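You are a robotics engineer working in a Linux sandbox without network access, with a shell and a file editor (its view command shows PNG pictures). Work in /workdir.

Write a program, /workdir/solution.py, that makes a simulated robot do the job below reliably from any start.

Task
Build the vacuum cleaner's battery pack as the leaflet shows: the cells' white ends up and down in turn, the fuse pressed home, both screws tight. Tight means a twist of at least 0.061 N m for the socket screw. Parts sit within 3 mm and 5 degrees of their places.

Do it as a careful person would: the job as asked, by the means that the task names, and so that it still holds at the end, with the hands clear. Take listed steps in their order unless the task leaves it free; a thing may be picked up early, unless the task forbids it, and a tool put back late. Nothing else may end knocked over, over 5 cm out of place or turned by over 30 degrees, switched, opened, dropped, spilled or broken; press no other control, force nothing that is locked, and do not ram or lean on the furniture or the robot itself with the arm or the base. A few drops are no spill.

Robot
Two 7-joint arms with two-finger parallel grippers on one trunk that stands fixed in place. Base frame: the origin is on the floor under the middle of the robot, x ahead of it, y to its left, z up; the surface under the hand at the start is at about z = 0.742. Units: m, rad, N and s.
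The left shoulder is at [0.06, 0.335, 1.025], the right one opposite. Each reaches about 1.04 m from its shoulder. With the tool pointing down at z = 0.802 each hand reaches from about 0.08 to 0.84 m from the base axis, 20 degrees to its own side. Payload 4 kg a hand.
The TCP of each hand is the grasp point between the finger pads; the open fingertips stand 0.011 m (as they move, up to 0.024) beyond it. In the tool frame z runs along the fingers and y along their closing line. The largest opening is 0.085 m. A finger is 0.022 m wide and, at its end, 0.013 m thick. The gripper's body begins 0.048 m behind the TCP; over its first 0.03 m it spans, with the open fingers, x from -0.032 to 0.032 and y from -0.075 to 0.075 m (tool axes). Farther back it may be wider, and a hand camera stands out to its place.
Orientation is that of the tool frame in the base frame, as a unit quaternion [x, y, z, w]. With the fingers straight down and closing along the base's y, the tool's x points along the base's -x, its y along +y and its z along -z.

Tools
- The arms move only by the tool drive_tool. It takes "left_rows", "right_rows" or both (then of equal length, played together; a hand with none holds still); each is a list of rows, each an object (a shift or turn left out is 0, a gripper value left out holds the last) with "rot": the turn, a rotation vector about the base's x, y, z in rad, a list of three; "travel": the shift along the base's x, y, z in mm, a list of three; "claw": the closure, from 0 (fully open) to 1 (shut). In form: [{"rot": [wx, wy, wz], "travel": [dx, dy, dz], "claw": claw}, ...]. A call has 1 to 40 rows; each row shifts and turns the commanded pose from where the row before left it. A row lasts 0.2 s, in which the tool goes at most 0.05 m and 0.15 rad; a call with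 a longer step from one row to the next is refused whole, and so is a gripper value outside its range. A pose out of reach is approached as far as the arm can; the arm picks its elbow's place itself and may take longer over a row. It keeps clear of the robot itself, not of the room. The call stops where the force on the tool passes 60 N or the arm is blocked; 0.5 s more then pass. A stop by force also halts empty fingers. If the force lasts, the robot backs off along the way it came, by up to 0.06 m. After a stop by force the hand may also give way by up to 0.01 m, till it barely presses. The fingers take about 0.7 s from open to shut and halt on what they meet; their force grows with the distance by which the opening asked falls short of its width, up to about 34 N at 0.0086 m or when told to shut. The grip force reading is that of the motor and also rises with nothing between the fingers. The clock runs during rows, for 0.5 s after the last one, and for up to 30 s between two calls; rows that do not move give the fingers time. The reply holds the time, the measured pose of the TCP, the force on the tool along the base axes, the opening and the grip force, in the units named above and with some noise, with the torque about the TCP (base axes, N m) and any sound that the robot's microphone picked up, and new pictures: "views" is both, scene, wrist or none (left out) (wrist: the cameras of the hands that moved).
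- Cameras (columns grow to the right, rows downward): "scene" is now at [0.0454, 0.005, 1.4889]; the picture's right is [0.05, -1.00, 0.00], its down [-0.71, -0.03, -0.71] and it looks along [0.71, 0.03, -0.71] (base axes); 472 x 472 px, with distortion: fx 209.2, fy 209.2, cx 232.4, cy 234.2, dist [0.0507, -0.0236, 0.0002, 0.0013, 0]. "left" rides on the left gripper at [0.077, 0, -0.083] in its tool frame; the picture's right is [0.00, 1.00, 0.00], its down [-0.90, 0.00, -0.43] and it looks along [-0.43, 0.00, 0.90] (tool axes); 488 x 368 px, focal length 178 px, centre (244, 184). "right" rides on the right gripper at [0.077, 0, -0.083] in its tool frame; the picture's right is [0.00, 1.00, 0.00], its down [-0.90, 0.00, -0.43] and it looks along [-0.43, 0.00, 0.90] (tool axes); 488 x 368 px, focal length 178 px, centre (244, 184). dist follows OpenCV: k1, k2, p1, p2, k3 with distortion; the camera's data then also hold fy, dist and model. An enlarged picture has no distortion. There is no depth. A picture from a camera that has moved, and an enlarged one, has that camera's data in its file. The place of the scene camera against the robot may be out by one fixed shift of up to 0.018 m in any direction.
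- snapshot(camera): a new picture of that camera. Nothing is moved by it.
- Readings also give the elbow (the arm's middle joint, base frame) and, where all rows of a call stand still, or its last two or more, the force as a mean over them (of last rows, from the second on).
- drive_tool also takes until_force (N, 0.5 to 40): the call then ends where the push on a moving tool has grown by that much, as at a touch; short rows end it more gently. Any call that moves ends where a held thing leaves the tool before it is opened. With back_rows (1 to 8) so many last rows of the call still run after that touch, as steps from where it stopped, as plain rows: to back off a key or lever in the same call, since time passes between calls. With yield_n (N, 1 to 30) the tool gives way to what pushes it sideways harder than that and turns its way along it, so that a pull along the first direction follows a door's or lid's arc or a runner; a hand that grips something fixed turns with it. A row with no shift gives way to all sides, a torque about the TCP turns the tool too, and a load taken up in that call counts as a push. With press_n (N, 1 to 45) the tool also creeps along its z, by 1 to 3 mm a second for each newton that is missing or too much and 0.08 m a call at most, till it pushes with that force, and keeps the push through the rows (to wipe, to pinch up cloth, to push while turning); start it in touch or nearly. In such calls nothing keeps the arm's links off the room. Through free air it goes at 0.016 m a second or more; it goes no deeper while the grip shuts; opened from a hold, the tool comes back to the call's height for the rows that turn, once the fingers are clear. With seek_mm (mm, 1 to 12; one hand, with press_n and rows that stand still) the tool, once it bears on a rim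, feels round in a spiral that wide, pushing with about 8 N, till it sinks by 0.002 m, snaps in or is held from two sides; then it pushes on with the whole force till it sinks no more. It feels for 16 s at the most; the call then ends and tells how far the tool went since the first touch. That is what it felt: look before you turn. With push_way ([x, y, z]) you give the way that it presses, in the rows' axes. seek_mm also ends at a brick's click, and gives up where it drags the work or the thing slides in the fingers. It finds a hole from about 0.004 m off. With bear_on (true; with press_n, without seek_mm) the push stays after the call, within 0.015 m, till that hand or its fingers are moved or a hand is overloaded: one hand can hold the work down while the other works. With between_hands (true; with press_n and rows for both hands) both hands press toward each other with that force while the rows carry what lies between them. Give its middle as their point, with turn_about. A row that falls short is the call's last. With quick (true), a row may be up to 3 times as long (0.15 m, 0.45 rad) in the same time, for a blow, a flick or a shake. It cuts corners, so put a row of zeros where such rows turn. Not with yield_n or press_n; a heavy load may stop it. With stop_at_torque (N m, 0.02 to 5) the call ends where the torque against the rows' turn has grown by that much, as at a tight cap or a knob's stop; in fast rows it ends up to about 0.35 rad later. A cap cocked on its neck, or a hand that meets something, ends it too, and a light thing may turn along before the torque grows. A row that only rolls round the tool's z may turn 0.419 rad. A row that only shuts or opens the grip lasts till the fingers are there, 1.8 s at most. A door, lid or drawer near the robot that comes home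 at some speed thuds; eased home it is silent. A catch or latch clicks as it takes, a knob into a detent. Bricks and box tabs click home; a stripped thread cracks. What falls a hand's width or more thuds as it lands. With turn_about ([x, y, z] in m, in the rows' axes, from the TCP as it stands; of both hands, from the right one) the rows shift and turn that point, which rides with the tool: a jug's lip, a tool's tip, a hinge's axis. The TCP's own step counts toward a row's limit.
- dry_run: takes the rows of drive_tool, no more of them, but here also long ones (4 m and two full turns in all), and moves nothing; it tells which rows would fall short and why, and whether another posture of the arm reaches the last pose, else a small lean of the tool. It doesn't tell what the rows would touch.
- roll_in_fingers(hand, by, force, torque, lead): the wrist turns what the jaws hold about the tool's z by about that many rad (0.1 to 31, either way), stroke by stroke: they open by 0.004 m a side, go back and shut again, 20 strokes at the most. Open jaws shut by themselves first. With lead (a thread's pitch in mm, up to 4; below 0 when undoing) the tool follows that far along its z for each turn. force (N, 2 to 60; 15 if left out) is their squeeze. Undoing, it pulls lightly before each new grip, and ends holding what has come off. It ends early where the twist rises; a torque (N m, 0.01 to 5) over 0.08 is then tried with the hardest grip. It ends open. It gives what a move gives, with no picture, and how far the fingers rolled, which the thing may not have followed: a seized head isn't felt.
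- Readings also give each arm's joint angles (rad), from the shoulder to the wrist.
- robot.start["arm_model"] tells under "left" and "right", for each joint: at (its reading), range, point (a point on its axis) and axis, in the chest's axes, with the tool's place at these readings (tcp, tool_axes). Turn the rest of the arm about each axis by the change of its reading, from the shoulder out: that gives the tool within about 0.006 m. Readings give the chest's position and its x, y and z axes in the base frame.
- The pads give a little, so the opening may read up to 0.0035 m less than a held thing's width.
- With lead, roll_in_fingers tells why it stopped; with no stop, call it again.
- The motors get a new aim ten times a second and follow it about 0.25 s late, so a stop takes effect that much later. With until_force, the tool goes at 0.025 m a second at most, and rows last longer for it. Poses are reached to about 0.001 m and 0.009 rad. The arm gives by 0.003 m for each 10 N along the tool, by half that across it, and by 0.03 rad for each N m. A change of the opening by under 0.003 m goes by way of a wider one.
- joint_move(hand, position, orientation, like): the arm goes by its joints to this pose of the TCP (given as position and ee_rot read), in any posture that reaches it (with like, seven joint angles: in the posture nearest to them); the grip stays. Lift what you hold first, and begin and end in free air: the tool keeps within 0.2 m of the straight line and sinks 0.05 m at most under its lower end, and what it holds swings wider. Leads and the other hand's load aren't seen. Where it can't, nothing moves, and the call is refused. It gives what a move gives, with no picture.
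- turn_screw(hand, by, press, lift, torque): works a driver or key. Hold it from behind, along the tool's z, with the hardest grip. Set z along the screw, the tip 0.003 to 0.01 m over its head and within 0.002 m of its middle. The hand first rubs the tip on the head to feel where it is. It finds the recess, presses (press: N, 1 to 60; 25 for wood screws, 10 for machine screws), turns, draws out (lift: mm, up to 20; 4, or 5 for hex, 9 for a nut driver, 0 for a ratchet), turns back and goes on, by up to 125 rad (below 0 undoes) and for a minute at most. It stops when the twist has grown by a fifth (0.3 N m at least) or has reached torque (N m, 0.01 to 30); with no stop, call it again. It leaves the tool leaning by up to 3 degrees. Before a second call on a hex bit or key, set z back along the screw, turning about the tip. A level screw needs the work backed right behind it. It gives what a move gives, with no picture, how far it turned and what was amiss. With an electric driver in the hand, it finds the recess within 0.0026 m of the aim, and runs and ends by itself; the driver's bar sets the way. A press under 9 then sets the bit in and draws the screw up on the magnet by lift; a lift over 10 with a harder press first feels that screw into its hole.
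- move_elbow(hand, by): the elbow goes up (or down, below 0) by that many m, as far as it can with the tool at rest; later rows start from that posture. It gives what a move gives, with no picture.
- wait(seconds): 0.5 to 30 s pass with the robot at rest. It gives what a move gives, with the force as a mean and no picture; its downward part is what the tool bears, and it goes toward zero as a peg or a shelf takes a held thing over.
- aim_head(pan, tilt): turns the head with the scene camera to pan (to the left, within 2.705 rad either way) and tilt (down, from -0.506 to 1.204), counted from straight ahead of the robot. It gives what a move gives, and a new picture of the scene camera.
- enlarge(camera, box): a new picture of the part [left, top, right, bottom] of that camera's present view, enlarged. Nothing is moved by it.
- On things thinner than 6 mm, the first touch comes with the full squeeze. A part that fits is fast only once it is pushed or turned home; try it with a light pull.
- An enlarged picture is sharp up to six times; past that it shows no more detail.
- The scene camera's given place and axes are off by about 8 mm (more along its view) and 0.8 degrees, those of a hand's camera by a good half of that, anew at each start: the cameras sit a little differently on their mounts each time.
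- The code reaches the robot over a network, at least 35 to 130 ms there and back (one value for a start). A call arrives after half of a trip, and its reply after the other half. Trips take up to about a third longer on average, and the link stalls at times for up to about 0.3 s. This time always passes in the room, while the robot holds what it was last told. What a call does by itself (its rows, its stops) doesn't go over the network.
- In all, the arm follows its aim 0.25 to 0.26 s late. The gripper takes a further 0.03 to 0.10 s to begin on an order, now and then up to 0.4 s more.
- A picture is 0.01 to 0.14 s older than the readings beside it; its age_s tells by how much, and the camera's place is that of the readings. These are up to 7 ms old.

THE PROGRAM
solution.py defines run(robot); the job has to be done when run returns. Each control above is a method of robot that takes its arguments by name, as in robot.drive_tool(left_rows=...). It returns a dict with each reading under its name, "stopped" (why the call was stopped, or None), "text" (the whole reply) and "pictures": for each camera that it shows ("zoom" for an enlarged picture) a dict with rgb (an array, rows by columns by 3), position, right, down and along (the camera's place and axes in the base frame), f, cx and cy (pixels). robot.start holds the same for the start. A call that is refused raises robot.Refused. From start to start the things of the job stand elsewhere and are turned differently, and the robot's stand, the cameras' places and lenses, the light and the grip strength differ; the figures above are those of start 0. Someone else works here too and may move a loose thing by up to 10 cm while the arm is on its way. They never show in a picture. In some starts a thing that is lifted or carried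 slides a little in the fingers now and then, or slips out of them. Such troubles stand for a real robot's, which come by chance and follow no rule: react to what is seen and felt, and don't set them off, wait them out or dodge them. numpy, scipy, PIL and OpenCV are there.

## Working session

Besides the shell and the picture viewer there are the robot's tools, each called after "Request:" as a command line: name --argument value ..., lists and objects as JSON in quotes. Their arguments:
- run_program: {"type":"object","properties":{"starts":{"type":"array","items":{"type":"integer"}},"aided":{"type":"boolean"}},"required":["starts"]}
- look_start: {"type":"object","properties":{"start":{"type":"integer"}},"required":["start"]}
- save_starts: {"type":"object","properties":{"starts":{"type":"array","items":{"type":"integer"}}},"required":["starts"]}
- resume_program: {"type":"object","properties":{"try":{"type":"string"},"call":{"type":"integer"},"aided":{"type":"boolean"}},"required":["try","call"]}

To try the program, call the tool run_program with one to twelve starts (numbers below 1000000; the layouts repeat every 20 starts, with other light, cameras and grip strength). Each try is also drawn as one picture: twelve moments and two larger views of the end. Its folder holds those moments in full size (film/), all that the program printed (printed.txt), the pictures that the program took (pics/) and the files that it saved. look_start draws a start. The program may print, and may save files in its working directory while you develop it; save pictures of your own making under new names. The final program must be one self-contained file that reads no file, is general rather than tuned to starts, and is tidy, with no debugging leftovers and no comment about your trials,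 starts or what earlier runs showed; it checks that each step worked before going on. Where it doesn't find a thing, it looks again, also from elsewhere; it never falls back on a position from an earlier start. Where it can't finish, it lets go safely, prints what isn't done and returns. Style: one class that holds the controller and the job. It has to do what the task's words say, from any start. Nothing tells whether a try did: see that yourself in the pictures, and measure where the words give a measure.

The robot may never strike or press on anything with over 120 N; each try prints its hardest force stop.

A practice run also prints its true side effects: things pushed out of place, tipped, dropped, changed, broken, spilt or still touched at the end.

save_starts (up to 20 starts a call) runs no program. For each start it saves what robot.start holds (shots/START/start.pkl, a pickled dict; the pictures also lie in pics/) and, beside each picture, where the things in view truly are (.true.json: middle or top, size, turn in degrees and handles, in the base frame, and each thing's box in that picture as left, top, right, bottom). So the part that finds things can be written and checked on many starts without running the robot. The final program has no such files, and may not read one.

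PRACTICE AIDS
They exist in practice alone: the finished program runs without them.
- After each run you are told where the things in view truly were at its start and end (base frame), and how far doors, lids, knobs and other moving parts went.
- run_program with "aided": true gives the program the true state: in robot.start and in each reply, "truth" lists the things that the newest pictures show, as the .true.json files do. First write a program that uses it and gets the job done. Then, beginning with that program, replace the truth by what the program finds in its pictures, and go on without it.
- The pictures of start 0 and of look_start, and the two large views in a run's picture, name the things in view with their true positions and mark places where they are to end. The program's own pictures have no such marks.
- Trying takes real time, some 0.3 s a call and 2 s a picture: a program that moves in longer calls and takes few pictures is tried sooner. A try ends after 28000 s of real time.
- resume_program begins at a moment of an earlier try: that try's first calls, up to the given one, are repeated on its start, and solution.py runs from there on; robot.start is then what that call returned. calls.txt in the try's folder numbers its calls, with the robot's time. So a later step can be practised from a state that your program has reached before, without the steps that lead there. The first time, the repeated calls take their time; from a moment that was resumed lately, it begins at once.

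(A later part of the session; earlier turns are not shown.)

Request:
run_program --starts '[118,108,117,105]' --aided true

```text
start 118: the program ran to its end; ended at 1365 s after 523 calls; force stops 0; side effects: none; picture: runs/039_start118/film.png
truly, at the start (base frame, m): lower cell carrier middle [0.549, 0.329, 0.748], turned -103.0 degrees; pack cell middle [0.391, -0.082, 0.755], turned -87.0 degrees; pack cell middle [0.393, -0.115, 0.755], turned -87.0 degrees; pack cell middle [0.395, -0.148, 0.755], turned -87.0 degrees; pack cell middle [0.396, -0.181, 0.755], turned -87.0 degrees; pack cell middle [0.398, -0.214, 0.755], turned -87.0 degrees; pack cell middle [0.4, -0.247, 0.755], turned -87.0 degrees; upper cell carrier middle [0.374, 0.257, 0.75], turned -121.0 degrees; protection board middle [0.57, 0.205, 0.747], turned 122.0 degrees; pack hood middle [0.649, 0.382, 0.787], turned -66.0 degrees; pack fuse middle [0.384, 0.028, 0.744], turned 82.0 degrees; socket screw middle [0.331, 0.073, 0.752], turned -152.0 degrees; socket screw middle [0.538, -0.208, 0.752], turned 137.0 degrees; hex screwdriver middle [0.607, -0.199, 0.823], turned -87.0 degrees; new cell tray middle [0.396, -0.164, 0.747], turned -87.0 degrees; board rest middle [0.5, 0.295, 0.748], turned -90.0 degrees
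truly, at the end (base frame, m): lower cell carrier middle [0.549, 0.329, 0.748], turned -103.0 degrees; pack cell middle [0.391, -0.082, 0.755], turned -87.0 degrees; pack cell middle [0.393, -0.115, 0.755], turned -87.0 degrees; pack cell middle [0.395, -0.148, 0.755], turned -87.0 degrees; pack cell middle [0.396, -0.181, 0.755], turned -87.0 degrees; pack cell middle [0.398, -0.214, 0.755], turned -87.0 degrees; pack cell middle [0.4, -0.247, 0.755], turned -87.0 degrees; upper cell carrier middle [0.41, 0.365, 0.75], turned 45.0 degrees; protection board middle [0.48, 0.056, 0.747], turned -88.0 degrees; pack hood middle [0.445, 0.055, 0.797], turned -90.0 degrees; pack fuse middle [0.384, 0.028, 0.744], turned 82.0 degrees; socket screw middle [0.331, 0.073, 0.752], turned -152.0 degrees; socket screw middle [0.538, -0.208, 0.752], turned 137.0 degrees; pack base middle [0.445, 0.061, 0.79], turned -90.0 degrees; fuse block middle [0.566, 0.095, 0.747], turned -92.0 degrees; screw block middle [0.555, -0.095, 0.748], turned -90.0 degrees
calls 520 pictures 74 sim 1365.2 real 2921

start 108: the program ran to its end; ended at 1572 s after 580 calls; force stops 0; side effects: none; picture: runs/039_start108/film.png
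truly, at the start (base frame, m): lower cell carrier middle [0.393, 0.296, 0.748], turned -91.0 degrees; pack cell middle [0.479, -0.151, 0.755], turned -90.0 degrees; pack cell middle [0.479, -0.184, 0.755], turned -90.0 degrees; pack cell middle [0.479, -0.217, 0.755], turned -90.0 degrees; pack cell middle [0.479, -0.25, 0.755], turned -90.0 degrees; pack cell middle [0.479, -0.283, 0.755], turned -90.0 degrees; pack cell middle [0.479, -0.316, 0.755], turned -90.0 degrees; upper cell carrier middle [0.402, 0.028, 0.75], turned -116.0 degrees; protection board middle [0.501, 0.288, 0.747], turned 96.0 degrees; pack hood middle [0.643, 0.309, 0.787], turned -81.0 degrees; pack fuse middle [0.676, 0.189, 0.744], turned 62.0 degrees; socket screw middle [0.392, -0.083, 0.752], turned 54.0 degrees; socket screw middle [0.432, -0.076, 0.752], turned 46.0 degrees; board rest middle [0.55, 0.295, 0.748], turned -90.0 degrees; hex screwdriver middle [0.682, -0.105, 0.823], turned -77.0 degrees; new cell tray middle [0.479, -0.234, 0.747], turned -90.0 degrees
truly, at the end (base frame, m): lower cell carrier middle [0.494, 0.056, 0.752], turned -90.0 degrees; pack cell middle [0.494, 0.109, 0.781], turned -1.0 degrees; pack cell middle [0.494, 0.066, 0.781], turned -1.0 degrees; pack cell middle [0.494, 0.024, 0.781], turned -1.0 degrees; pack cell middle [0.479, -0.25, 0.755], turned -90.0 degrees; pack cell middle [0.479, -0.283, 0.755], turned -90.0 degrees; pack cell middle [0.479, -0.316, 0.755], turned -90.0 degrees; upper cell carrier middle [0.686, 0.051, 0.75], turned -90.0 degrees; protection board middle [0.446, 0.32, 0.747], turned -90.0 degrees; pack hood middle [0.643, 0.309, 0.787], turned -81.0 degrees; pack fuse middle [0.676, 0.189, 0.744], turned 62.0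 degrees; socket screw middle [0.392, -0.083, 0.752], turned 54.0 degrees; socket screw middle [0.432, -0.076, 0.752], turned 46.0 degrees; fuse block middle [0.619, 0.095, 0.747], turned -85.0 degrees; pack base middle [0.494, 0.062, 0.79], turned -90.0 degrees; leaflet middle [0.896, 0.063, 0.875], turned -98.0 degrees
calls 575 pictures 106 sim 1571.7 real 2649

start 117: the program ran to its end; ended at 1835 s after 708 calls; force stops 0; side effects: none; picture: runs/039_start117/film.png
truly, at the start (base frame, m): lower cell carrier middle [0.307, 0.09, 0.748], turned -46.0 degrees; pack cell middle [0.371, -0.202, 0.755], turned -76.0 degrees; pack cell middle [0.379, -0.234, 0.755], turned -76.0 degrees; pack cell middle [0.387, -0.266, 0.755], turned -76.0 degrees; pack cell middle [0.395, -0.298, 0.755], turned -76.0 degrees; pack cell middle [0.403, -0.331, 0.755], turned -76.0 degrees; pack cell middle [0.41, -0.363, 0.755], turned -76.0 degrees; upper cell carrier middle [0.343, 0.313, 0.75], turned 174.0 degrees; protection board middle [0.58, 0.046, 0.747], turned 89.0 degrees; pack hood middle [0.568, 0.276, 0.787], turned 115.0 degrees; pack fuse middle [0.287, 0.2, 0.744], turned 103.0 degrees; socket screw middle [0.304, -0.016, 0.752], turned -173.0 degrees; hex screwdriver middle [0.539, -0.229, 0.823], turned -70.0 degrees; fuse block middle [0.515, 0.045, 0.747], turned -90.0 degrees; board rest middle [0.45, 0.245, 0.748], turned -90.0 degrees; pack base middle [0.395, 0.012, 0.79], turned -90.0 degrees
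truly, at the end (base frame, m): lower cell carrier middle [0.307, 0.09, 0.748], turned -46.0 degrees; pack cell middle [0.371, -0.202, 0.755], turned -76.0 degrees; pack cell middle [0.379, -0.234, 0.755], turned -76.0 degrees; pack cell middle [0.387, -0.266, 0.755], turned -76.0 degrees; pack cell middle [0.395, -0.298, 0.755], turned -76.0 degrees; pack cell middle [0.403, -0.331, 0.755], turned -76.0 degrees; pack cell middle [0.41, -0.363, 0.755], turned -76.0 degrees; upper cell carrier middle [0.343, 0.313, 0.75], turned 174.0 degrees; protection board middle [0.582, 0.18, 0.747], turned -90.0 degrees; pack hood middle [0.395, 0.004, 0.797], turned 90.0 degrees; pack fuse middle [0.287, 0.2, 0.744], turned 103.0 degrees; socket screw middle [0.433, 0.071, 0.745], turned 175.0 degrees; socket screw middle [0.572, -0.099, 0.745], turned 61.0 degrees; board rest middle [0.45, 0.245, 0.748], turned -90.0 degrees; fuse block middle [0.525, 0.044, 0.747], turned -109.0 degrees; pack base middle [0.395, 0.011, 0.79], turned -90.0 degrees
Setback in stow driver: the driver has slipped out of the right hand
calls 703 pictures 119 sim 1835.0 real 2633

start 105: the program ran to its end; ended at 1454 s after 731 calls; force stops 0; side effects: pk board is still touched; picture: runs/039_start105/film.png
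truly, at the start (base frame, m): lower cell carrier middle [0.311, 0.131, 0.748], turned -114.0 degrees; pack cell middle [0.358, -0.192, 0.755], turned -93.0 degrees; pack cell middle [0.357, -0.225, 0.755], turned -93.0 degrees; pack cell middle [0.355, -0.258, 0.755], turned -93.0 degrees; pack cell middle [0.354, -0.291, 0.755], turned -93.0 degrees; pack cell middle [0.352, -0.324, 0.755], turned -93.0 degrees; pack cell middle [0.351, -0.357, 0.755], turned -93.0 degrees; upper cell carrier middle [0.341, 0.288, 0.75], turned -46.0 degrees; protection board middle [0.404, 0.184, 0.747], turned 164.0 degrees; pack hood middle [0.525, 0.222, 0.787], turned 96.0 degrees; pack fuse middle [0.458, 0.107, 0.744], turned -99.0 degrees; socket screw middle [0.497, -0.247, 0.752], turned 12.0 degrees; hex screwdriver middle [0.558, -0.253, 0.823], turned -99.0 degrees; fuse block middle [0.515, 0.045, 0.747], turned -90.0 degrees; rubber contact sheet middle [0.55, -0.54, 0.755], turned -90.0 degrees; board rest middle [0.45, 0.245, 0.748], turned -90.0 degrees
truly, at the end (base frame, m): lower cell carrier middle [0.396, 0.005, 0.752], turned -90.0 degrees; pack cell middle [0.396, 0.058, 0.781], turned 0.0 degrees; pack cell middle [0.396, 0.016, 0.781], turned -1.0 degrees; pack cell middle [0.396, -0.027, 0.781], turned 0.0 degrees; pack cell middle [0.395, 0.037, 0.781], turned 179.0 degrees; pack cell middle [0.396, -0.005, 0.781], turned -180.0 degrees; pack cell middle [0.396, -0.048, 0.781], turned 179.0 degrees; upper cell carrier middle [0.396, 0.005, 0.815], turned -90.0 degrees; protection board middle [0.474, 0.041, 0.793], turned -65.0 degrees; pack hood middle [0.525, 0.222, 0.787], turned 96.0 degrees; pack fuse middle [0.457, 0.11, 0.744], turned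 -99.0 degrees; socket screw middle [0.497, -0.247, 0.752], turned 12.0 degrees; fuse block middle [0.516, 0.045, 0.747], turned -88.0 degrees; pack base middle [0.395, 0.012, 0.79], turned -90.0 degrees; screw block middle [0.505, -0.145, 0.748], turned -90.0 degrees; board rest middle [0.45, 0.245, 0.748], turned -90.0 degrees
calls 726 pictures 120 sim 1454.3 real 2535
```

```bash
cd /workdir; for r in runs/039_*; do echo $r; grep "VARIANT\|DROP\|RESULT\|SETBACK\|SLIDE\|slid\|ASIDE\|fallen\|Error\|  plan .* [0-9][0-9][0-9]\.\|  plan .* [5-9][0-9]\.\|inf" $r/log.txt | grep -v "'hood',\|'board',\|'upper carrier',)" | sed 's/\[[0-9]* t=\([0-9]*\) r=[0-9]*\]/\1/' | cut -c1-170; done
```

```text
runs/039_start105
0 VARIANT 0
674 DROP upper carrier dx=40 [ 36.9  18.3 125.3]
721   fallen 56 upper carrier q=0.79 [445.6  27.4   0. ] [-0. -0. 10.] err [ 0.6 -0.6  0.5] foot -0.0 tilt 0.0/0 163s
761   plan upper carrier 203.6 right 19 right 19 ()
761   plan upper carrier 183.8 right 1 right 1 ()
761   plan_slide upper carrier 5.48 left [ 38.9 -38.9   0. ] [452.6  27.4  34.1] [10. -0. -0.] [ -0.   0. -10.] 8s
761 SLIDE upper carrier [50.  22.7 -0.2] [ -0.2 -10.   -0. ] [-0. -0. 10.]
761   plan_slide upper carrier 5.48 left [ 38.9 -38.9   0. ] [452.6  27.4  34.1] [10. -0. -0.] [ -0.   0. -10.] 9s
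792   feel slide True [0.6 0.1 3.4] [0.6, -1.0, -0.2]
836   fallen 64 upper carrier q=0.77 [471.2  -0.2   0. ] [-0.  0. 10.] err [ 0.2 -0.2  0.5] foot -0.0 tilt 0.0/0 121s
836   slid upper carrier [ 25.6 -27.6   0. ] [ -0.1 -10.   -0. ] [-0.  0. 10.]
887 RESULT upper carrier dx=40 ok 0
889 DROP upper carrier dx=20 [ 19.2  -9.5 124.6]
942   fallen 67 upper carrier q=0.90 [498.8 -17.8  12.4] [ 0. 10. -0.] err [ 0.7 -0.2  0.4] foot -0.0 tilt 90.0/90 66s
1033 RESULT upper carrier dx=20 ok 0
1039 DROP upper carrier dx=55 [ 55.4  -1.3 126.1]
1089   fallen 83 upper carrier q=0.75 [472.6  -1.7   0. ] [-0. -0. 10.] err [ 0.6 -0.7  0.5] foot -0.0 tilt 0.0/0 131s
1151 RESULT upper carrier dx=55 ok 0
1224 DROP board dx=36 [ 35.3  -8.1 121.3]
1286   plan board 184.1 right 1 right 1 ()
1286   plan board 183.68 right 1 right 1 ()
1286   plan_slide board 5.42 left [ 50.8 -21.    0. ] [450.7  12.1  32.4] [10. -0. -0.] [ -0.   0. -10.] 1s
1286 SLIDE board [50.   0.  -0.2] [ 2.  -9.8  0. ] [ 0.  0. 10.]
1286   plan_slide board 5.42 left [ 50.8 -21.    0. ] [450.7  12.1  32.4] [10. -0. -0.] [ -0.   0. -10.] 1s
1308   feel slide True [-1.6 -1.1  3.7] [-0.2, -0.2, 0.9]
1352   slid board [21.9 -9.9  0. ] [ 1.9 -9.8  0. ] [ 0.  0. 10.]
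1369 RESULT board dx=36 ok 0
1372 DROP board dx=15 [ 16.7 -21.1 127. ]
1454 RESULT board dx=15 ok 0
runs/039_start108
0 VARIANT 2
201 DROP lower carrier dx=35 [ 36.   12.5 123.7]
239   fallen 7 lower carrier q=0.83 [541.3  69.2  -0. ] [ 0. -0. 10.] err [ 0.3 -0.8  0.5] foot -0.0 tilt 0.0/0 35s
275 SETBACK the lower carrier is not where it was
308   fallen 10 lower carrier q=0.77 [564.7 148.9  -0.1] [ 0. -0. 10.] err [-0.3 -1.1  0.5] foot -0.1 tilt 0.0/0 26s
346 RESULT lower carrier dx=35 ok 1
350 DROP lower carrier dx=20 [ 21.5   3.4 124.8]
387   fallen 13 lower carrier q=0.77 [522.5  58.5   7.1] [0.6 3.5 9.4] err [-0.2 -0.5 -0.8] foot -1.0 tilt 20.5/19 46s
436 RESULT lower carrier dx=20 ok 0
708 DROP board dx=36 [ 35.4  24.3 124.7]
757   fallen 58 board q=0.96 [531.5  88.4   4.2] [-0.7 -0.  10. ] err [-0.5 -0.9 -1.1] foot 0.0 tilt 4.3/5 57s
797   plan board 183.74 left 0 left 0 ()
797   plan board 183.93 left 0 left 0 ()
797   plan_slide board 7.71 left [ 38.9 -38.9   0. ] [543.4  95.6  35.6] [ 9.9 -0.  -1.7] [-1.7  0.  -9.9] 3s
797 SLIDE board [36.6 33.7  4.1] [-1.  -9.9 -0.7] [-0.7 -0.  10. ]
797   plan_slide board 7.71 left [ 38.9 -38.9   0. ] [543.4  95.6  35.6] [ 9.9 -0.  -1.7] [-1.7  0.  -9.9] 3s
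820   feel slide True [0.9 0.3 4.4] [0.2, -0.3, 0.9]
864   fallen 63 board q=0.94 [532.1  86.7   4.3] [-0.7 -0.1 10. ] err [ 0.1 -0.6 -0.9] foot 0.3 tilt 4.0/5 48s
864   slid board [ 0.6 -1.7  0.1] [-1.1 -9.9 -0.7] [-0.7 -0.1 10. ]
864   plan board 183.73 left 0 left 0 ()
864   plan board 183.9 left 0 left 0 ()
864   plan_slide board 7.94 left [ 50.8 -21.    0. ] [544.2  93.8  35.6] [ 9.9 -0.  -1.7] [-1.7  0.  -9.9] 2s
864 SLIDE board [37.2 32.   4.3] [-1.1 -9.9 -0.7] [-0.7 -0.1 10. ]
864   plan_slide board 7.94 left [ 50.8 -21.    0. ] [544.2  93.8  35.6] [ 9.9 -0.  -1.7] [-1.7  0.  -9.9] 2s
906   feel slide True [ 1.4 -1.   3.7] [-0.2, -0.5, 0.3]
950   fallen 65 board q=0.85 [536.1  86.3   3.5] [ 0.  -3.   9.5] err [-0.5 -0.9  0.1] foot -0.3 tilt 17.4/17 61s
950   slid board [ 4.5 -0.4 -1.1] [-1.6 -9.9  0. ] [ 0.  -3.   9.5]
996 RESULT board dx=36 ok 0
996 ASIDE board
1028 DROP upper carrier dx=36 [ 35.6   5.3 124.3]
1076   fallen 69 upper carrier q=0.94 [530.4  60.    4.5] [-0.5 -1.3  9.9] err [-0.5 -0.3 -1. ] foot 0.1 tilt 7.9/13 83s
1116   plan upper carrier 180.17 right 91 left 46 ()
1116   plan upper carrier 159.63 right 92 right 92 ()
1116   plan_slide upper carrier 14.25 left [ 50.8 -21.    0. ] [532.8  64.2  38.5] [ 9.9 -0.  -1.7] [-1.7  0.  -9.9] 8s
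1116 SLIDE upper carrier [35.5  5.3  4.5] [ 1.  -9.9 -0.5] [-0.5 -1.3  9.9]
1116   plan_slide upper carrier 14.25 left [ 50.8 -21.    0. ] [532.8  64.2  38.5] [ 9.9 -0.  -1.7] [-1.7  0.  -9.9] 7s
1151   feel slide True [0.2 0.1 4.9] [-0.2, 1.5, 1.4]
1196   fallen 74 upper carrier q=0.95 [534.4  60.5   3.7] [-0.5 -0.5 10. ] err [-0.2 -1.   0.2] foot -0.1 tilt 4.0/3 76s
1196   slid upper carrier [ 3.9  0.4 -0.8] [  0.2 -10.   -0.5] [-0.5 -0.5 10. ]
1196   plan upper carrier 192.73 right 9 right 9 ()
1196   plan upper carrier 184.23 left 0 left 0 ()
1196   plan_slide upper carrier 21.2 left [55.  0.  0.] [540.5  66.3  36.8] [ 9.9 -0.  -1.7] [-1.7  0.  -9.9] 10s
1196 SLIDE upper carrier [39.5  5.8  3.7] [  0.2 -10.   -0.5] [-0.5 -0.5 10. ]
1196   plan_slide upper carrier 21.2 left [55.  0.  0.] [540.5  66.3  36.8] [ 9.9 -0.  -1.7] [-1.7  0.  -9.9] 7s
1237   feel slide True [1.5 0.3 4.2] [0.5, 0.4, 0.5]
1286   fallen 76 upper carrier q=0.88 [537.5  60.8   3.5] [-0.  -3.2  9.5] err [ 0.1 -0.2 -0.4] foot -0.5 tilt 18.4/20 100s
1286   slid upper carrier [ 4.1  0.5 -0.5] [ -0.1 -10.   -0. ] [-0.  -3.2  9.5]
1286   plan upper carrier 74.75 right 77 right 77 ()
1286   plan_slide upper carrier 29.84 left [ 56.6 -56.6   0. ] [541.   60.8  39.1] [ 9.9 -0.  -1.7] [-1.7  0.  -9.9] 6s
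1331 SETBACK the upper carrier has slipped out of the right hand
1335 SETBACK(recover) stopped in row 1 (right hand): the held thing left the tool; the commanded pose is now the measured one
1335 SETBACK stopped in row 1 (right hand): the held thing left the tool; the commanded pose is now the measured one
1393   plan upper carrier 191.42 right 9 right 9 ()
1393   plan upper carrier 182.67 left 0 left 0 ()
1393   plan_slide upper carrier 8.3 left [50.8 21.   0. ] [539.6  60.4  33.7] [ 9.9 -0.  -1.7] [-1.7  0.  -9.9] 7s
1393 SLIDE upper carrier [40.6  5.7 -0. ] [-1.3 -9.9  0. ] [ 0. -0. 10.]
1393   plan_slide upper carrier 8.3 left [50.8 21.   0. ] [539.6  60.4  33.7] [ 9.9 -0.  -1.7] [-1.7  0.  -9.9] 7s
1429   feel slide True [ 0.4 -0.3  5.1] [0.4, 0.0, 0.4]
1475   slid upper carrier [ 6.4  0.7 -0. ] [-1.2 -9.9  0. ] [ 0. -0. 10.]
1475   plan upper carrier 167.13 left 88 left 88 ()
1475   plan upper carrier 160.72 left 88 left 88 ()
1475   plan_slide upper carrier 8.53 left [30.6 73.9  0. ] [549.   61.1  34.1] [10. -0. -0.] [ -0.   0. -10.] 5s
1475 SLIDE upper carrier [47.1  6.4 -0. ] [-1.2 -9.9  0. ] [ 0. -0. 10.]
1475   plan_slide upper carrier 8.53 left [30.6 73.9  0. ] [549.   61.1  34.1] [10. -0. -0.] [ -0.   0. -10.] 5s
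1500   feel slide True [-0.2  0.5  3.4] [-0.8, 0.2, 0.8]
1544   slid upper carrier [23.8 55.8  0. ] [-1.3 -9.9  0. ] [ 0. -0. 10.]
1562 RESULT upper carrier dx=36 ok 2
1562 ASIDE upper carrier
runs/039_start117
0 VARIANT 1
257 DROP screw 1 dx=30 [ 29.8  59.6 124.3]
289   plan screw 1 189.92 left 21 left 21 ()
289   plan screw 1 189.85 left 21 left 21 ()
289   plan_slide screw 1 9.08 left [ 38.9 -38.9   0. ] [439.   63.8  41. ] [ 9.4 -0.  -3.4] [-3.4  0.  -9.4] 5s
289 SLIDE screw 1 [29.7 58.4 -0.1] [9.9 1.  0. ] [ 0.  0. 10.]
289   plan_slide screw 1 9.08 left [ 38.9 -38.9   0. ] [439.   63.8  41. ] [ 9.4 -0.  -3.4] [-3.4  0.  -9.4] 4s
314   feel slide True [ 0.2 -0.5  4.7] [0.7, 0.7, 1.5]
342   fallen 11 screw 1 q=0.85 [566.5  -5.    0.6] [-9.9 -0.   1.4] err [143.9 -61.3  -0.9] foot 1.2 tilt 81.7/82 14s
342   slid screw 1 [159.2 -69.3 -14. ] [ 1.4 -0.1 -9.9] [-9.9 -0.   1.4]
342   plan screw 1 inf ()
342   plan screw 1 80.45 left 69 left 69 ()
342   plan_slide screw 1 88.19 left [ -0. -80.   0.] [579.  -10.5  30.9] [-7.1 -7.1 -0. ] [  0.   0. -10.] 2s
342 SLIDE screw 1 [171.9 -10.6   0.5] [ 1.4 -0.1 -9.9] [-9.9 -0.   1.4]
342   plan_slide screw 1 88.19 left [ -0. -80.   0.] [579.  -10.5  30.9] [-7.1 -7.1 -0. ] [  0.   0. -10.] 2s
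388   feel slide False [ 0.3  0.2 -0.9] [0.3, -0.3, -0.7]
435   fallen 13 screw 1 q=0.85 [430.7  63.2  16.1] [ 1.6  6.7 -7.3] err [1.7 1.2 5.4] foot 0.9 tilt 136.8/82 21s
435   slid screw 1 [-146.3   58.9    0.5] [9.1 3.9 1.6] [ 1.6  6.7 -7.3]
435   plan screw 1 221.95 right 64 left 54 ()
435   plan screw 1 195.56 left 67 left 67 ()
435   plan_slide screw 1 99.22 left [56.6 56.6  0. ] [446.2  61.4  36.7] [ 9.4 -0.  -3.4] [-3.4  0.  -9.4] 5s
435 SLIDE screw 1 [36.1 57.7 15.9] [9.1 3.9 1.6] [ 1.6  6.7 -7.3]
435   plan_slide screw 1 99.22 left [56.6 56.6  0. ] [446.2  61.4  36.7] [ 9.4 -0.  -3.4] [-3.4  0.  -9.4] 3s
476   feel slide False [-0.7 -0.6 -0.5] [0.6, -0.1, 0.2]
507   fallen 15 screw 1 q=0.80 [426.8  66.6   2.2] [-10.   -0.3  -0.6] err [-1.1  0.8 -1.5] foot 0.6 tilt 93.7/83 22s
507   slid screw 1 [ 2.8  2.2 -2.5] [ -0.7   0.2 -10. ] [-10.   -0.3  -0.6]
507   plan screw 1 221.82 right 61 left 5 ()
540 SETBACK something is in the way to the screw 1
572   fallen 17 screw 1 q=0.81 [427.4  66.9   2.4] [-9.9  0.   1.3] err [-0.9  0.8  0.7] foot 4.0 tilt 82.5/83 19s
572   plan screw 1 201.63 right 2 right 2 ()
572   plan screw 1 189.75 left 61 left 61 ()
572   plan_slide screw 1 9.28 left [73.9 30.6  0. ] [451.5  54.9  30.9] [ 9.9 -0.  -1.7] [-1.7  0.  -9.9] 3s
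572 SLIDE screw 1 [32.8 61.3  2.3] [ 1.  -0.9 -9.9] [-9.9  0.   1.3]
572   plan_slide screw 1 9.28 left [73.9 30.6  0. ] [451.5  54.9  30.9] [ 9.9 -0.  -1.7] [-1.7  0.  -9.9] 5s
614   feel slide True [ 0.6 -0.1  3.3] [0.9, -0.7, 1.3]
644   fallen 19 screw 1 q=0.87 [301.5 -17.9   3. ] [-1.3 -0.8  9.9] err [-1.2 -0.9  3.4] foot 2.6 tilt 8.9/0 9s
644   slid screw 1 [-136.4  -71.7   15.3] [ 9.8  1.3 -1.3] [-1.3 -0.8  9.9]
644   plan screw 1 188.99 left 21 left 21 ()
644   plan screw 1 188.92 left 21 left 21 ()
644   plan_slide screw 1 17.87 left [-30.6 -73.9   0. ] [304.  -16.1  47.5] [-10.   0.  -0.] [  0.   0. -10.] 4s
644 SLIDE screw 1 [-93.1 -23.5   2.8] [ 9.8  1.3 -1.3] [-1.3 -0.8  9.9]
644   plan_slide screw 1 17.87 left [-30.6 -73.9   0. ] [304.  -16.1  47.5] [-10.   0.  -0.] [  0.   0. -10.] 4s
682   feel slide True [-0.7  0.2  0.9] [0.0, -0.7, -0.3]
723   fallen 21 screw 1 q=0.95 [301.4 -14.8   3.1] [-9.7 -2.5  0.4] err [-0.5  0.4  0.5] foot 2.5 tilt 87.7/82 17s
723   slid screw 1 [-11.8 -12.8 -16.1] [-2.3  1.1 -9.7] [-9.7 -2.5  0.4]
723   plan screw 1 383.4 left 6 left 6 ()
723   plan screw 1 371.37 left 60 left 60 ()
723   plan_slide screw 1 130.99 left [ -0. -80.   0.] [286.2 -35.3  31.5] [-7.1 -7.1 -0. ] [  0.   0. -10.] 3s
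723 SLIDE screw 1 [-93.2 -20.4   3. ] [-2.3  1.1 -9.7] [-9.7 -2.5  0.4]
723   plan_slide screw 1 130.99 left [ -0. -80.   0.] [286.2 -35.3  31.5] [-7.1 -7.1 -0. ] [  0.   0. -10.] 2s
762   feel slide True [0.1 0.3 3.7] [-1.4, -0.1, 0.5]
801   fallen 23 screw 1 q=0.83 [291.1 -37.3  21.1] [  0.  -0. -10.] err [-0.9  0.7  0.5] foot 0.0 tilt 180.0/180 14s
801   slid screw 1 [-0.7 -8.2  0.2] [9.9 1.2 0. ] [  0.  -0. -10.]
856 RESULT screw 1 dx=30 ok 1
862 DROP screw 1 dx=40 [ 38.7  41.5 125.7]
893   fallen 33 screw 1 q=0.79 [431.   69.7   2.4] [-9.9  0.   1.3] err [-0.5  0.5  0.7] foot 3.0 tilt 82.5/83 14s
893   plan screw 1 201.7 right 2 right 2 ()
893   plan screw 1 189.78 left 61 left 61 ()
893   plan_slide screw 1 9.45 left [73.9 30.6  0. ] [448.   57.5  32.1] [ 9.9 -0.  -1.7] [-1.7  0.  -9.9] 3s
893 SLIDE screw 1 [36.4 64.2  2.3] [ 0.9 -0.9 -9.9] [-9.9  0.   1.3]
893   plan_slide screw 1 9.45 left [73.9 30.6  0. ] [448.   57.5  32.1] [ 9.9 -0.  -1.7] [-1.7  0.  -9.9] 3s
926   feel slide True [ 0.5 -0.5  3.4] [0.8, -1.2, 1.8]
955   fallen 35 screw 1 q=0.79 [435.5  74.6   2.1] [-10.   -0.1  -0.7] err [-1.   1.3 -1.6] foot 0.4 tilt 94.0/83 12s
955   slid screw 1 [ 6.   6.4 -3.7] [ -0.6   0.3 -10. ] [-10.   -0.1  -0.7]
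955   plan screw 1 220.51 right 61 left 5 ()
955   plan screw 1 189.77 left 61 left 61 ()
955   plan_slide screw 1 188.55 left [50.8 21.   0. ] [455.6  67.8  26.7] [ 9.9 -0.  -1.7] [-1.7  0.  -9.9] 1s
955 SLIDE screw 1 [41. 69.  2.] [ -0.6   0.3 -10. ] [-10.   -0.1  -0.7]
955   plan_slide screw 1 188.55 left [50.8 21.   0. ] [455.6  67.8  26.7] [ 9.9 -0.  -1.7] [-1.7  0.  -9.9] 2s
991   feel slide True [ 1.  -0.2  8. ] [0.5, 1.0, 1.7]
1019   fallen 37 screw 1 q=0.83 [442.7  81.5   2.4] [-9.9 -0.   1.3] err [-0.5  0.5  0.7] foot 3.0 tilt 82.5/82 20s
1019   slid screw 1 [6.1 5.8 3.7] [ 1.  -0.9 -9.9] [-9.9 -0.   1.3]
1019   plan screw 1 201.54 right 2 right 2 ()
1019   plan screw 1 189.77 left 61 left 61 ()
1019   plan_slide screw 1 8.33 left [30.6 73.9  0. ] [462.9  69.6  32.5] [10. -0. -0.] [ -0.   0. -10.] 3s
1019 SLIDE screw 1 [48.1 75.9  2.3] [ 1.  -0.9 -9.9] [-9.9 -0.   1.3]
1019   plan_slide screw 1 8.33 left [30.6 73.9  0. ] [462.9  69.6  32.5] [10. -0. -0.] [ -0.   0. -10.] 3s
1052   feel slide True [ 0.2 -0.8  2.5] [0.2, 0.0, -0.6]
1081   fallen 39 screw 1 q=0.91 [445.4  87.5   1.1] [-9.8 -2.   0.4] err [-0.7  0.1 -1.5] foot 0.4 tilt 87.8/82 15s
1081   slid screw 1 [ 6.2 11.9 -2.9] [-0.3 -2.  -9.8] [-9.8 -2.   0.4]
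1081   plan screw 1 220.65 left 61 right 5 ()
1111 SETBACK the fingers do not get around the screw 1
1137   fallen 42 screw 1 q=0.86 [444.9  87.1   1. ] [-9.5 -3.   0.8] err [-1.2 -0.5 -1.2] foot 1.0 tilt 85.5/82 22s
1137   plan screw 1 212.21 right 27 right 27 ()
1137   plan screw 1 192.61 left 60 left 60 ()
1137   plan_slide screw 1 206.02 left [21.2 21.2  0. ] [462.5  81.   30. ] [10. -0. -0.] [ -0.   0. -10.] 3s
1137 SLIDE screw 1 [50.3 81.6  0.9] [-0.3 -3.  -9.5] [-9.5 -3.   0.8]
1137   plan_slide screw 1 206.02 left [21.2 21.2  0. ] [462.5  81.   30. ] [10. -0. -0.] [ -0.   0. -10.] 3s
1169   feel slide True [ 0.2 -0.7  5.4] [0.0, 0.7, 0.9]
1196   fallen 44 screw 1 q=0.87 [452.4 103.7   0.9] [-10.    0.4   0. ] err [ 0.   1.4 -2.1] foot -0.3 tilt 89.9/82 24s
1196   slid screw 1 [ 7.  15.4 -1.3] [  0.2   0.4 -10. ] [-10.    0.4   0. ]
1196   plan screw 1 221.21 right 61 left 5 ()
1196   plan screw 1 205.52 left 61 left 61 ()
1196   plan_slide screw 1 226.91 left [ 27.7 -11.5   0. ] [473.9 101.2  28.5] [-7.1 -7.1 -0. ] [  0.   0. -10.] 3s
1196 SLIDE screw 1 [57.8 98.1  0.8] [  0.2   0.4 -10. ] [-10.    0.4   0. ]
1196   plan_slide screw 1 226.91 left [ 27.7 -11.5   0. ] [473.9 101.2  28.5] [-7.1 -7.1 -0. ] [  0.   0. -10.] 3s
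1242   feel slide False [ 0.2 -0.4  0.9] [0.0, -0.5, 0.8]
1272   fallen 46 screw 1 q=0.79 [488.5 147.5   2.3] [-9.9  0.   1.3] err [-0.6  0.2  0.7] foot 4.0 tilt 82.5/83 12s
1272   slid screw 1 [30.  64.9  3.6] [ 0.7  1.1 -9.9] [-9.9  0.   1.3]
1332 RESULT screw 1 dx=40 ok 1
1332 ASIDE screw 1
1365 DROP driver dx=45 [  44.  -131.2  124.3]
1403   fallen 59 driver q=0.87 [576.4 -50.5  11.6] [-10.   0.   0.] err [-0.8  0.1 -0.4] foot 5.0 tilt 90.0/90 24s
1480 RESULT driver dx=45 ok 0
1490 DROP driver dx=35 [ 33.8 -96.9 125.3]
1532   fallen 65 driver q=0.81 [385.2 -94.1  11.6] [-10.  -0.  -0.] err [-0.3  0.2 -0.4] foot 5.0 tilt 90.0/90 62s
1614 RESULT driver dx=35 ok 0
1652 SETBACK the driver has slipped out of the right hand
1652   plan board 185.46 left 1 left 1 ()
1652 ASIDE board
1661 SETBACK the board is not where it was
1712   plan board 185.73 left 0 left 0 ()
1712 ASIDE board
1745   plan board 185.76 left 0 left 0 ()
1745 ASIDE board
1785   plan board 183.27 left 0 left 0 ()
1785 ASIDE board
1813   plan board 183.27 left 0 left 0 ()
1826 ASIDE board
runs/039_start118
0 VARIANT 3
152   fallen 5 board q=0.80 [569.9 204.5  -0. ] [ 0. -0. 10.] err [-0.1 -0.5 -0.2] foot -0.1 tilt 0.0/0 182s
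226   plan upper carrier 183.6 left 0 left 0 ()
226 ASIDE upper carrier
238 SETBACK the upper carrier is not where it was
280   fallen 11 upper carrier q=0.70 [424.9 331.1   0. ] [ 0.  0. 10.] err [-0.1  0.1  0.5] foot -0.0 tilt 0.0/0 128s
280   plan upper carrier 185.02 left 1 left 1 ()
280 ASIDE upper carrier
347   plan upper carrier 184.56 left 1 left 1 ()
347 ASIDE upper carrier
379   plan upper carrier 184.56 left 1 left 1 ()
379 ASIDE upper carrier
411   plan upper carrier 184.56 left 1 left 1 ()
433 DROP upper carrier dx=38 [ 38.5  -1.5 127.4]
483   fallen 17 upper carrier q=0.75 [513.9  80.9   0. ] [ 0.  0. 10.] err [-0.1 -1.1  0.5] foot -0.0 tilt 0.0/0 122s
483   plan upper carrier 325.71 left 66 left 66 ()
483   plan upper carrier 143.24 left 66 left 66 ()
483   plan_slide upper carrier 6.38 left [11.5 27.7  0. ] [513.9  80.9  34.1] [10. -0. -0.] [ -0.   0. -10.] 15s
483 SLIDE upper carrier [68.9 26.3 -0. ] [-4.3 -9.   0. ] [ 0.  0. 10.]
483   plan_slide upper carrier 6.38 left [11.5 27.7  0. ] [513.9  80.9  34.1] [10. -0. -0.] [ -0.   0. -10.] 14s
527   feel slide True [0.5 1.2 3. ] [0.3, -0.1, 0.9]
568   fallen 19 upper carrier q=0.84 [523.1 102.2   0. ] [ 0.  0. 10.] err [ 0.1 -0.8  0.5] foot -0.0 tilt 0.0/0 108s
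568   slid upper carrier [ 9.2 21.3  0. ] [-4.3 -9.   0. ] [ 0.  0. 10.]
568   plan upper carrier 191.86 left 60 left 60 ()
568 ASIDE upper carrier
623   plan upper carrier 183.49 left 0 left 0 ()
623 ASIDE upper carrier
652   plan upper carrier 183.49 left 0 left 0 ()
670 RESULT upper carrier dx=38 ok 0
674 DROP upper carrier dx=55 [ 57.1 -11.1 125.2]
720   fallen 24 upper carrier q=0.81 [502.2  45.    0. ] [ 0. -0. 10.] err [0.2 0.  0.5] foot -0.0 tilt 0.0/0 142s
720   plan upper carrier 365.38 right 1 right 1 ()
720   plan upper carrier 182.96 right 1 right 1 ()
720   plan_slide upper carrier 9.55 left [30.6 73.9  0. ] [509.2  45.   34.1] [10. -0. -0.] [ -0.   0. -10.] 13s
720 SLIDE upper carrier [57.2 -9.5 -0. ] [-1.5 -9.9  0. ] [ 0. -0. 10.]
720   plan_slide upper carrier 9.55 left [30.6 73.9  0. ] [509.2  45.   34.1] [10. -0. -0.] [ -0.   0. -10.] 11s
764   feel slide True [0.2 1.  3.2] [-0.1, -0.1, 0.2]
810   fallen 26 upper carrier q=0.80 [522.5  92.6   0. ] [-0. -0. 10.] err [ 0.5 -0.5  0.5] foot -0.0 tilt 0.0/0 113s
810   slid upper carrier [20.3 47.5  0. ] [-1.4 -9.9 -0. ] [-0. -0. 10.]
810   plan upper carrier 197.05 left 66 left 66 ()
810 ASIDE upper carrier
867   plan upper carrier 185.1 left 1 left 1 ()
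867 ASIDE upper carrier
904   plan upper carrier 184.56 left 1 left 1 ()
921 RESULT upper carrier dx=55 ok 0
921 ASIDE upper carrier
930   plan board 186.36 left 0 left 0 ()
930 ASIDE board
961   plan board 185.41 left 1 left 1 ()
961 ASIDE board
988   plan board 185.41 left 1 left 1 ()
988 ASIDE board
1014   plan board 185.41 left 1 left 1 ()
1039 DROP board dx=35 [ 36.2  -8.9 123.9]
1090   plan board 398.02 left 0 left 0 ()
1090   plan board 215.72 left 0 left 0 ()
1090   plan_slide board 48.31 left [56.6 56.6  0. ] [488.2  62.8  30.9] [ 9.4 -0.  -3.4] [-3.4  0.  -9.4] 2s
1090 SLIDE board [35.5 -0.  -0.1] [  0.4 -10.    0. ] [ 0. -0. 10.]
1090   plan_slide board 48.31 left [56.6 56.6  0. ] [488.2  62.8  30.9] [ 9.4 -0.  -3.4] [-3.4  0.  -9.4] 2s
1108   feel slide True [ 1.2 -0.2  5.2] [0.2, 0.3, 0.7]
1152   fallen 36 board q=0.80 [480.2  55.   -0. ] [ 0. -0. 10.] err [ 0.2 -1.  -0.2] foot -0.1 tilt 0.0/0 112s
1152   slid board [-0.3  0.5 -0. ] [  0.3 -10.    0. ] [ 0. -0. 10.]
1152   plan board 398.02 left 0 left 0 ()
1152   plan board 215.72 left 0 left 0 ()
1152   plan_slide board 46.6 left [ 73.9 -30.6   0. ] [494.5  63.2  28.5] [ 9.4 -0.  -3.4] [-3.4  0.  -9.4] 2s
1152 SLIDE board [35.2  0.4 -0.1] [  0.3 -10.    0. ] [ 0. -0. 10.]
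1152   plan_slide board 46.6 left [ 73.9 -30.6   0. ] [494.5  63.2  28.5] [ 9.4 -0.  -3.4] [-3.4  0.  -9.4] 2s
1193   feel slide True [-0.2 -0.3  5.6] [0.0, 0.1, -0.3]
1238   fallen 38 board q=0.74 [480.1  55.1  -0. ] [ 0.  0. 10.] err [ 0.1 -0.9 -0.2] foot -0.1 tilt 0.0/0 94s
1238   slid board [-0.1  0.1  0. ] [  0.4 -10.    0. ] [ 0.  0. 10.]
1238   plan board 398.02 left 0 left 0 ()
1238   plan board 215.72 left 0 left 0 ()
1238   plan_slide board 54.68 left [ 73.9 -30.6   0. ] [494.1  63.3  28.5] [ 9.4 -0.  -3.4] [-3.4  0.  -9.4] 2s
1238 SLIDE board [35.   0.6 -0.1] [  0.4 -10.    0. ] [ 0.  0. 10.]
1238   plan_slide board 54.68 left [ 73.9 -30.6   0. ] [494.1  63.3  28.5] [ 9.4 -0.  -3.4] [-3.4  0.  -9.4] 2s
1281   feel slide True [0.4 0.4 5.2] [-0.3, 0.2, 1.1]
1329   fallen 40 board q=0.77 [479.7  55.3  -0. ] [ 0. -0. 10.] err [-0.3 -0.7 -0.2] foot -0.1 tilt 0.0/0 103s
1329   slid board [-0.3  0.2  0. ] [  0.4 -10.    0. ] [ 0. -0. 10.]
1329   plan board 548.02 left 0 left 0 ()
1361 SETBACK something is in the way to the board
1361 RESULT board dx=35 FAILED
```

```bash
cd /workdir/tmp; cat u2.py; cat x3.py; timeout 200 python u2.py 039_start117:11,13,19
```

```text
import sys; sys.path.insert(0,'/workdir/tools')
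from dev import *
ims=[];lab=[]
for a in sys.argv[1:]:
    run,ks=a.split(':'); g=Log(run)
    for k in map(int,ks.split(',')):
        o=g.show(k,crop=True); ims+=o; lab+=[f'{run} {k} q={g.fits[k]["q"]:.2f}']*len(o)
mont(ims,"/workdir/tmp/a.png",int(os.environ.get("C",4)),float(os.environ.get("S",.8)),lab)
from w1 import *
for a in sys.argv[1:]:
    run,ks=a.split(':'); L=Log(run)
    for k in map(int,ks.split(',')):
        f,V,O=L.setup(k); j=L.j; t=time.time()
        P,q=j.find_fallen(f['name'],V,f['area'],f['hints']); print(run,k,f['name'],f'q {f["q"]:.2f}->{q:.2f}',versus(f['shape'],P,f['truth']),round(time.time()-t),flush=True)
        if f['name'] in('board','lower carrier','hood'):
            j.places[f['name']]=P; j.load=None; seat=j.places['base']@shift(z={'hood':10,'lower carrier':4}.get(f['name'],64))
            p=j.plan(f['name'],[seat@w for w in ways(PLACINGS.get(f['name'],1))],30); print('   plan',round(p.cost,1),*([p.pick.hand,p.pick.index,p.put.hand,p.put.index] if p.cost<1e9 else []))
```

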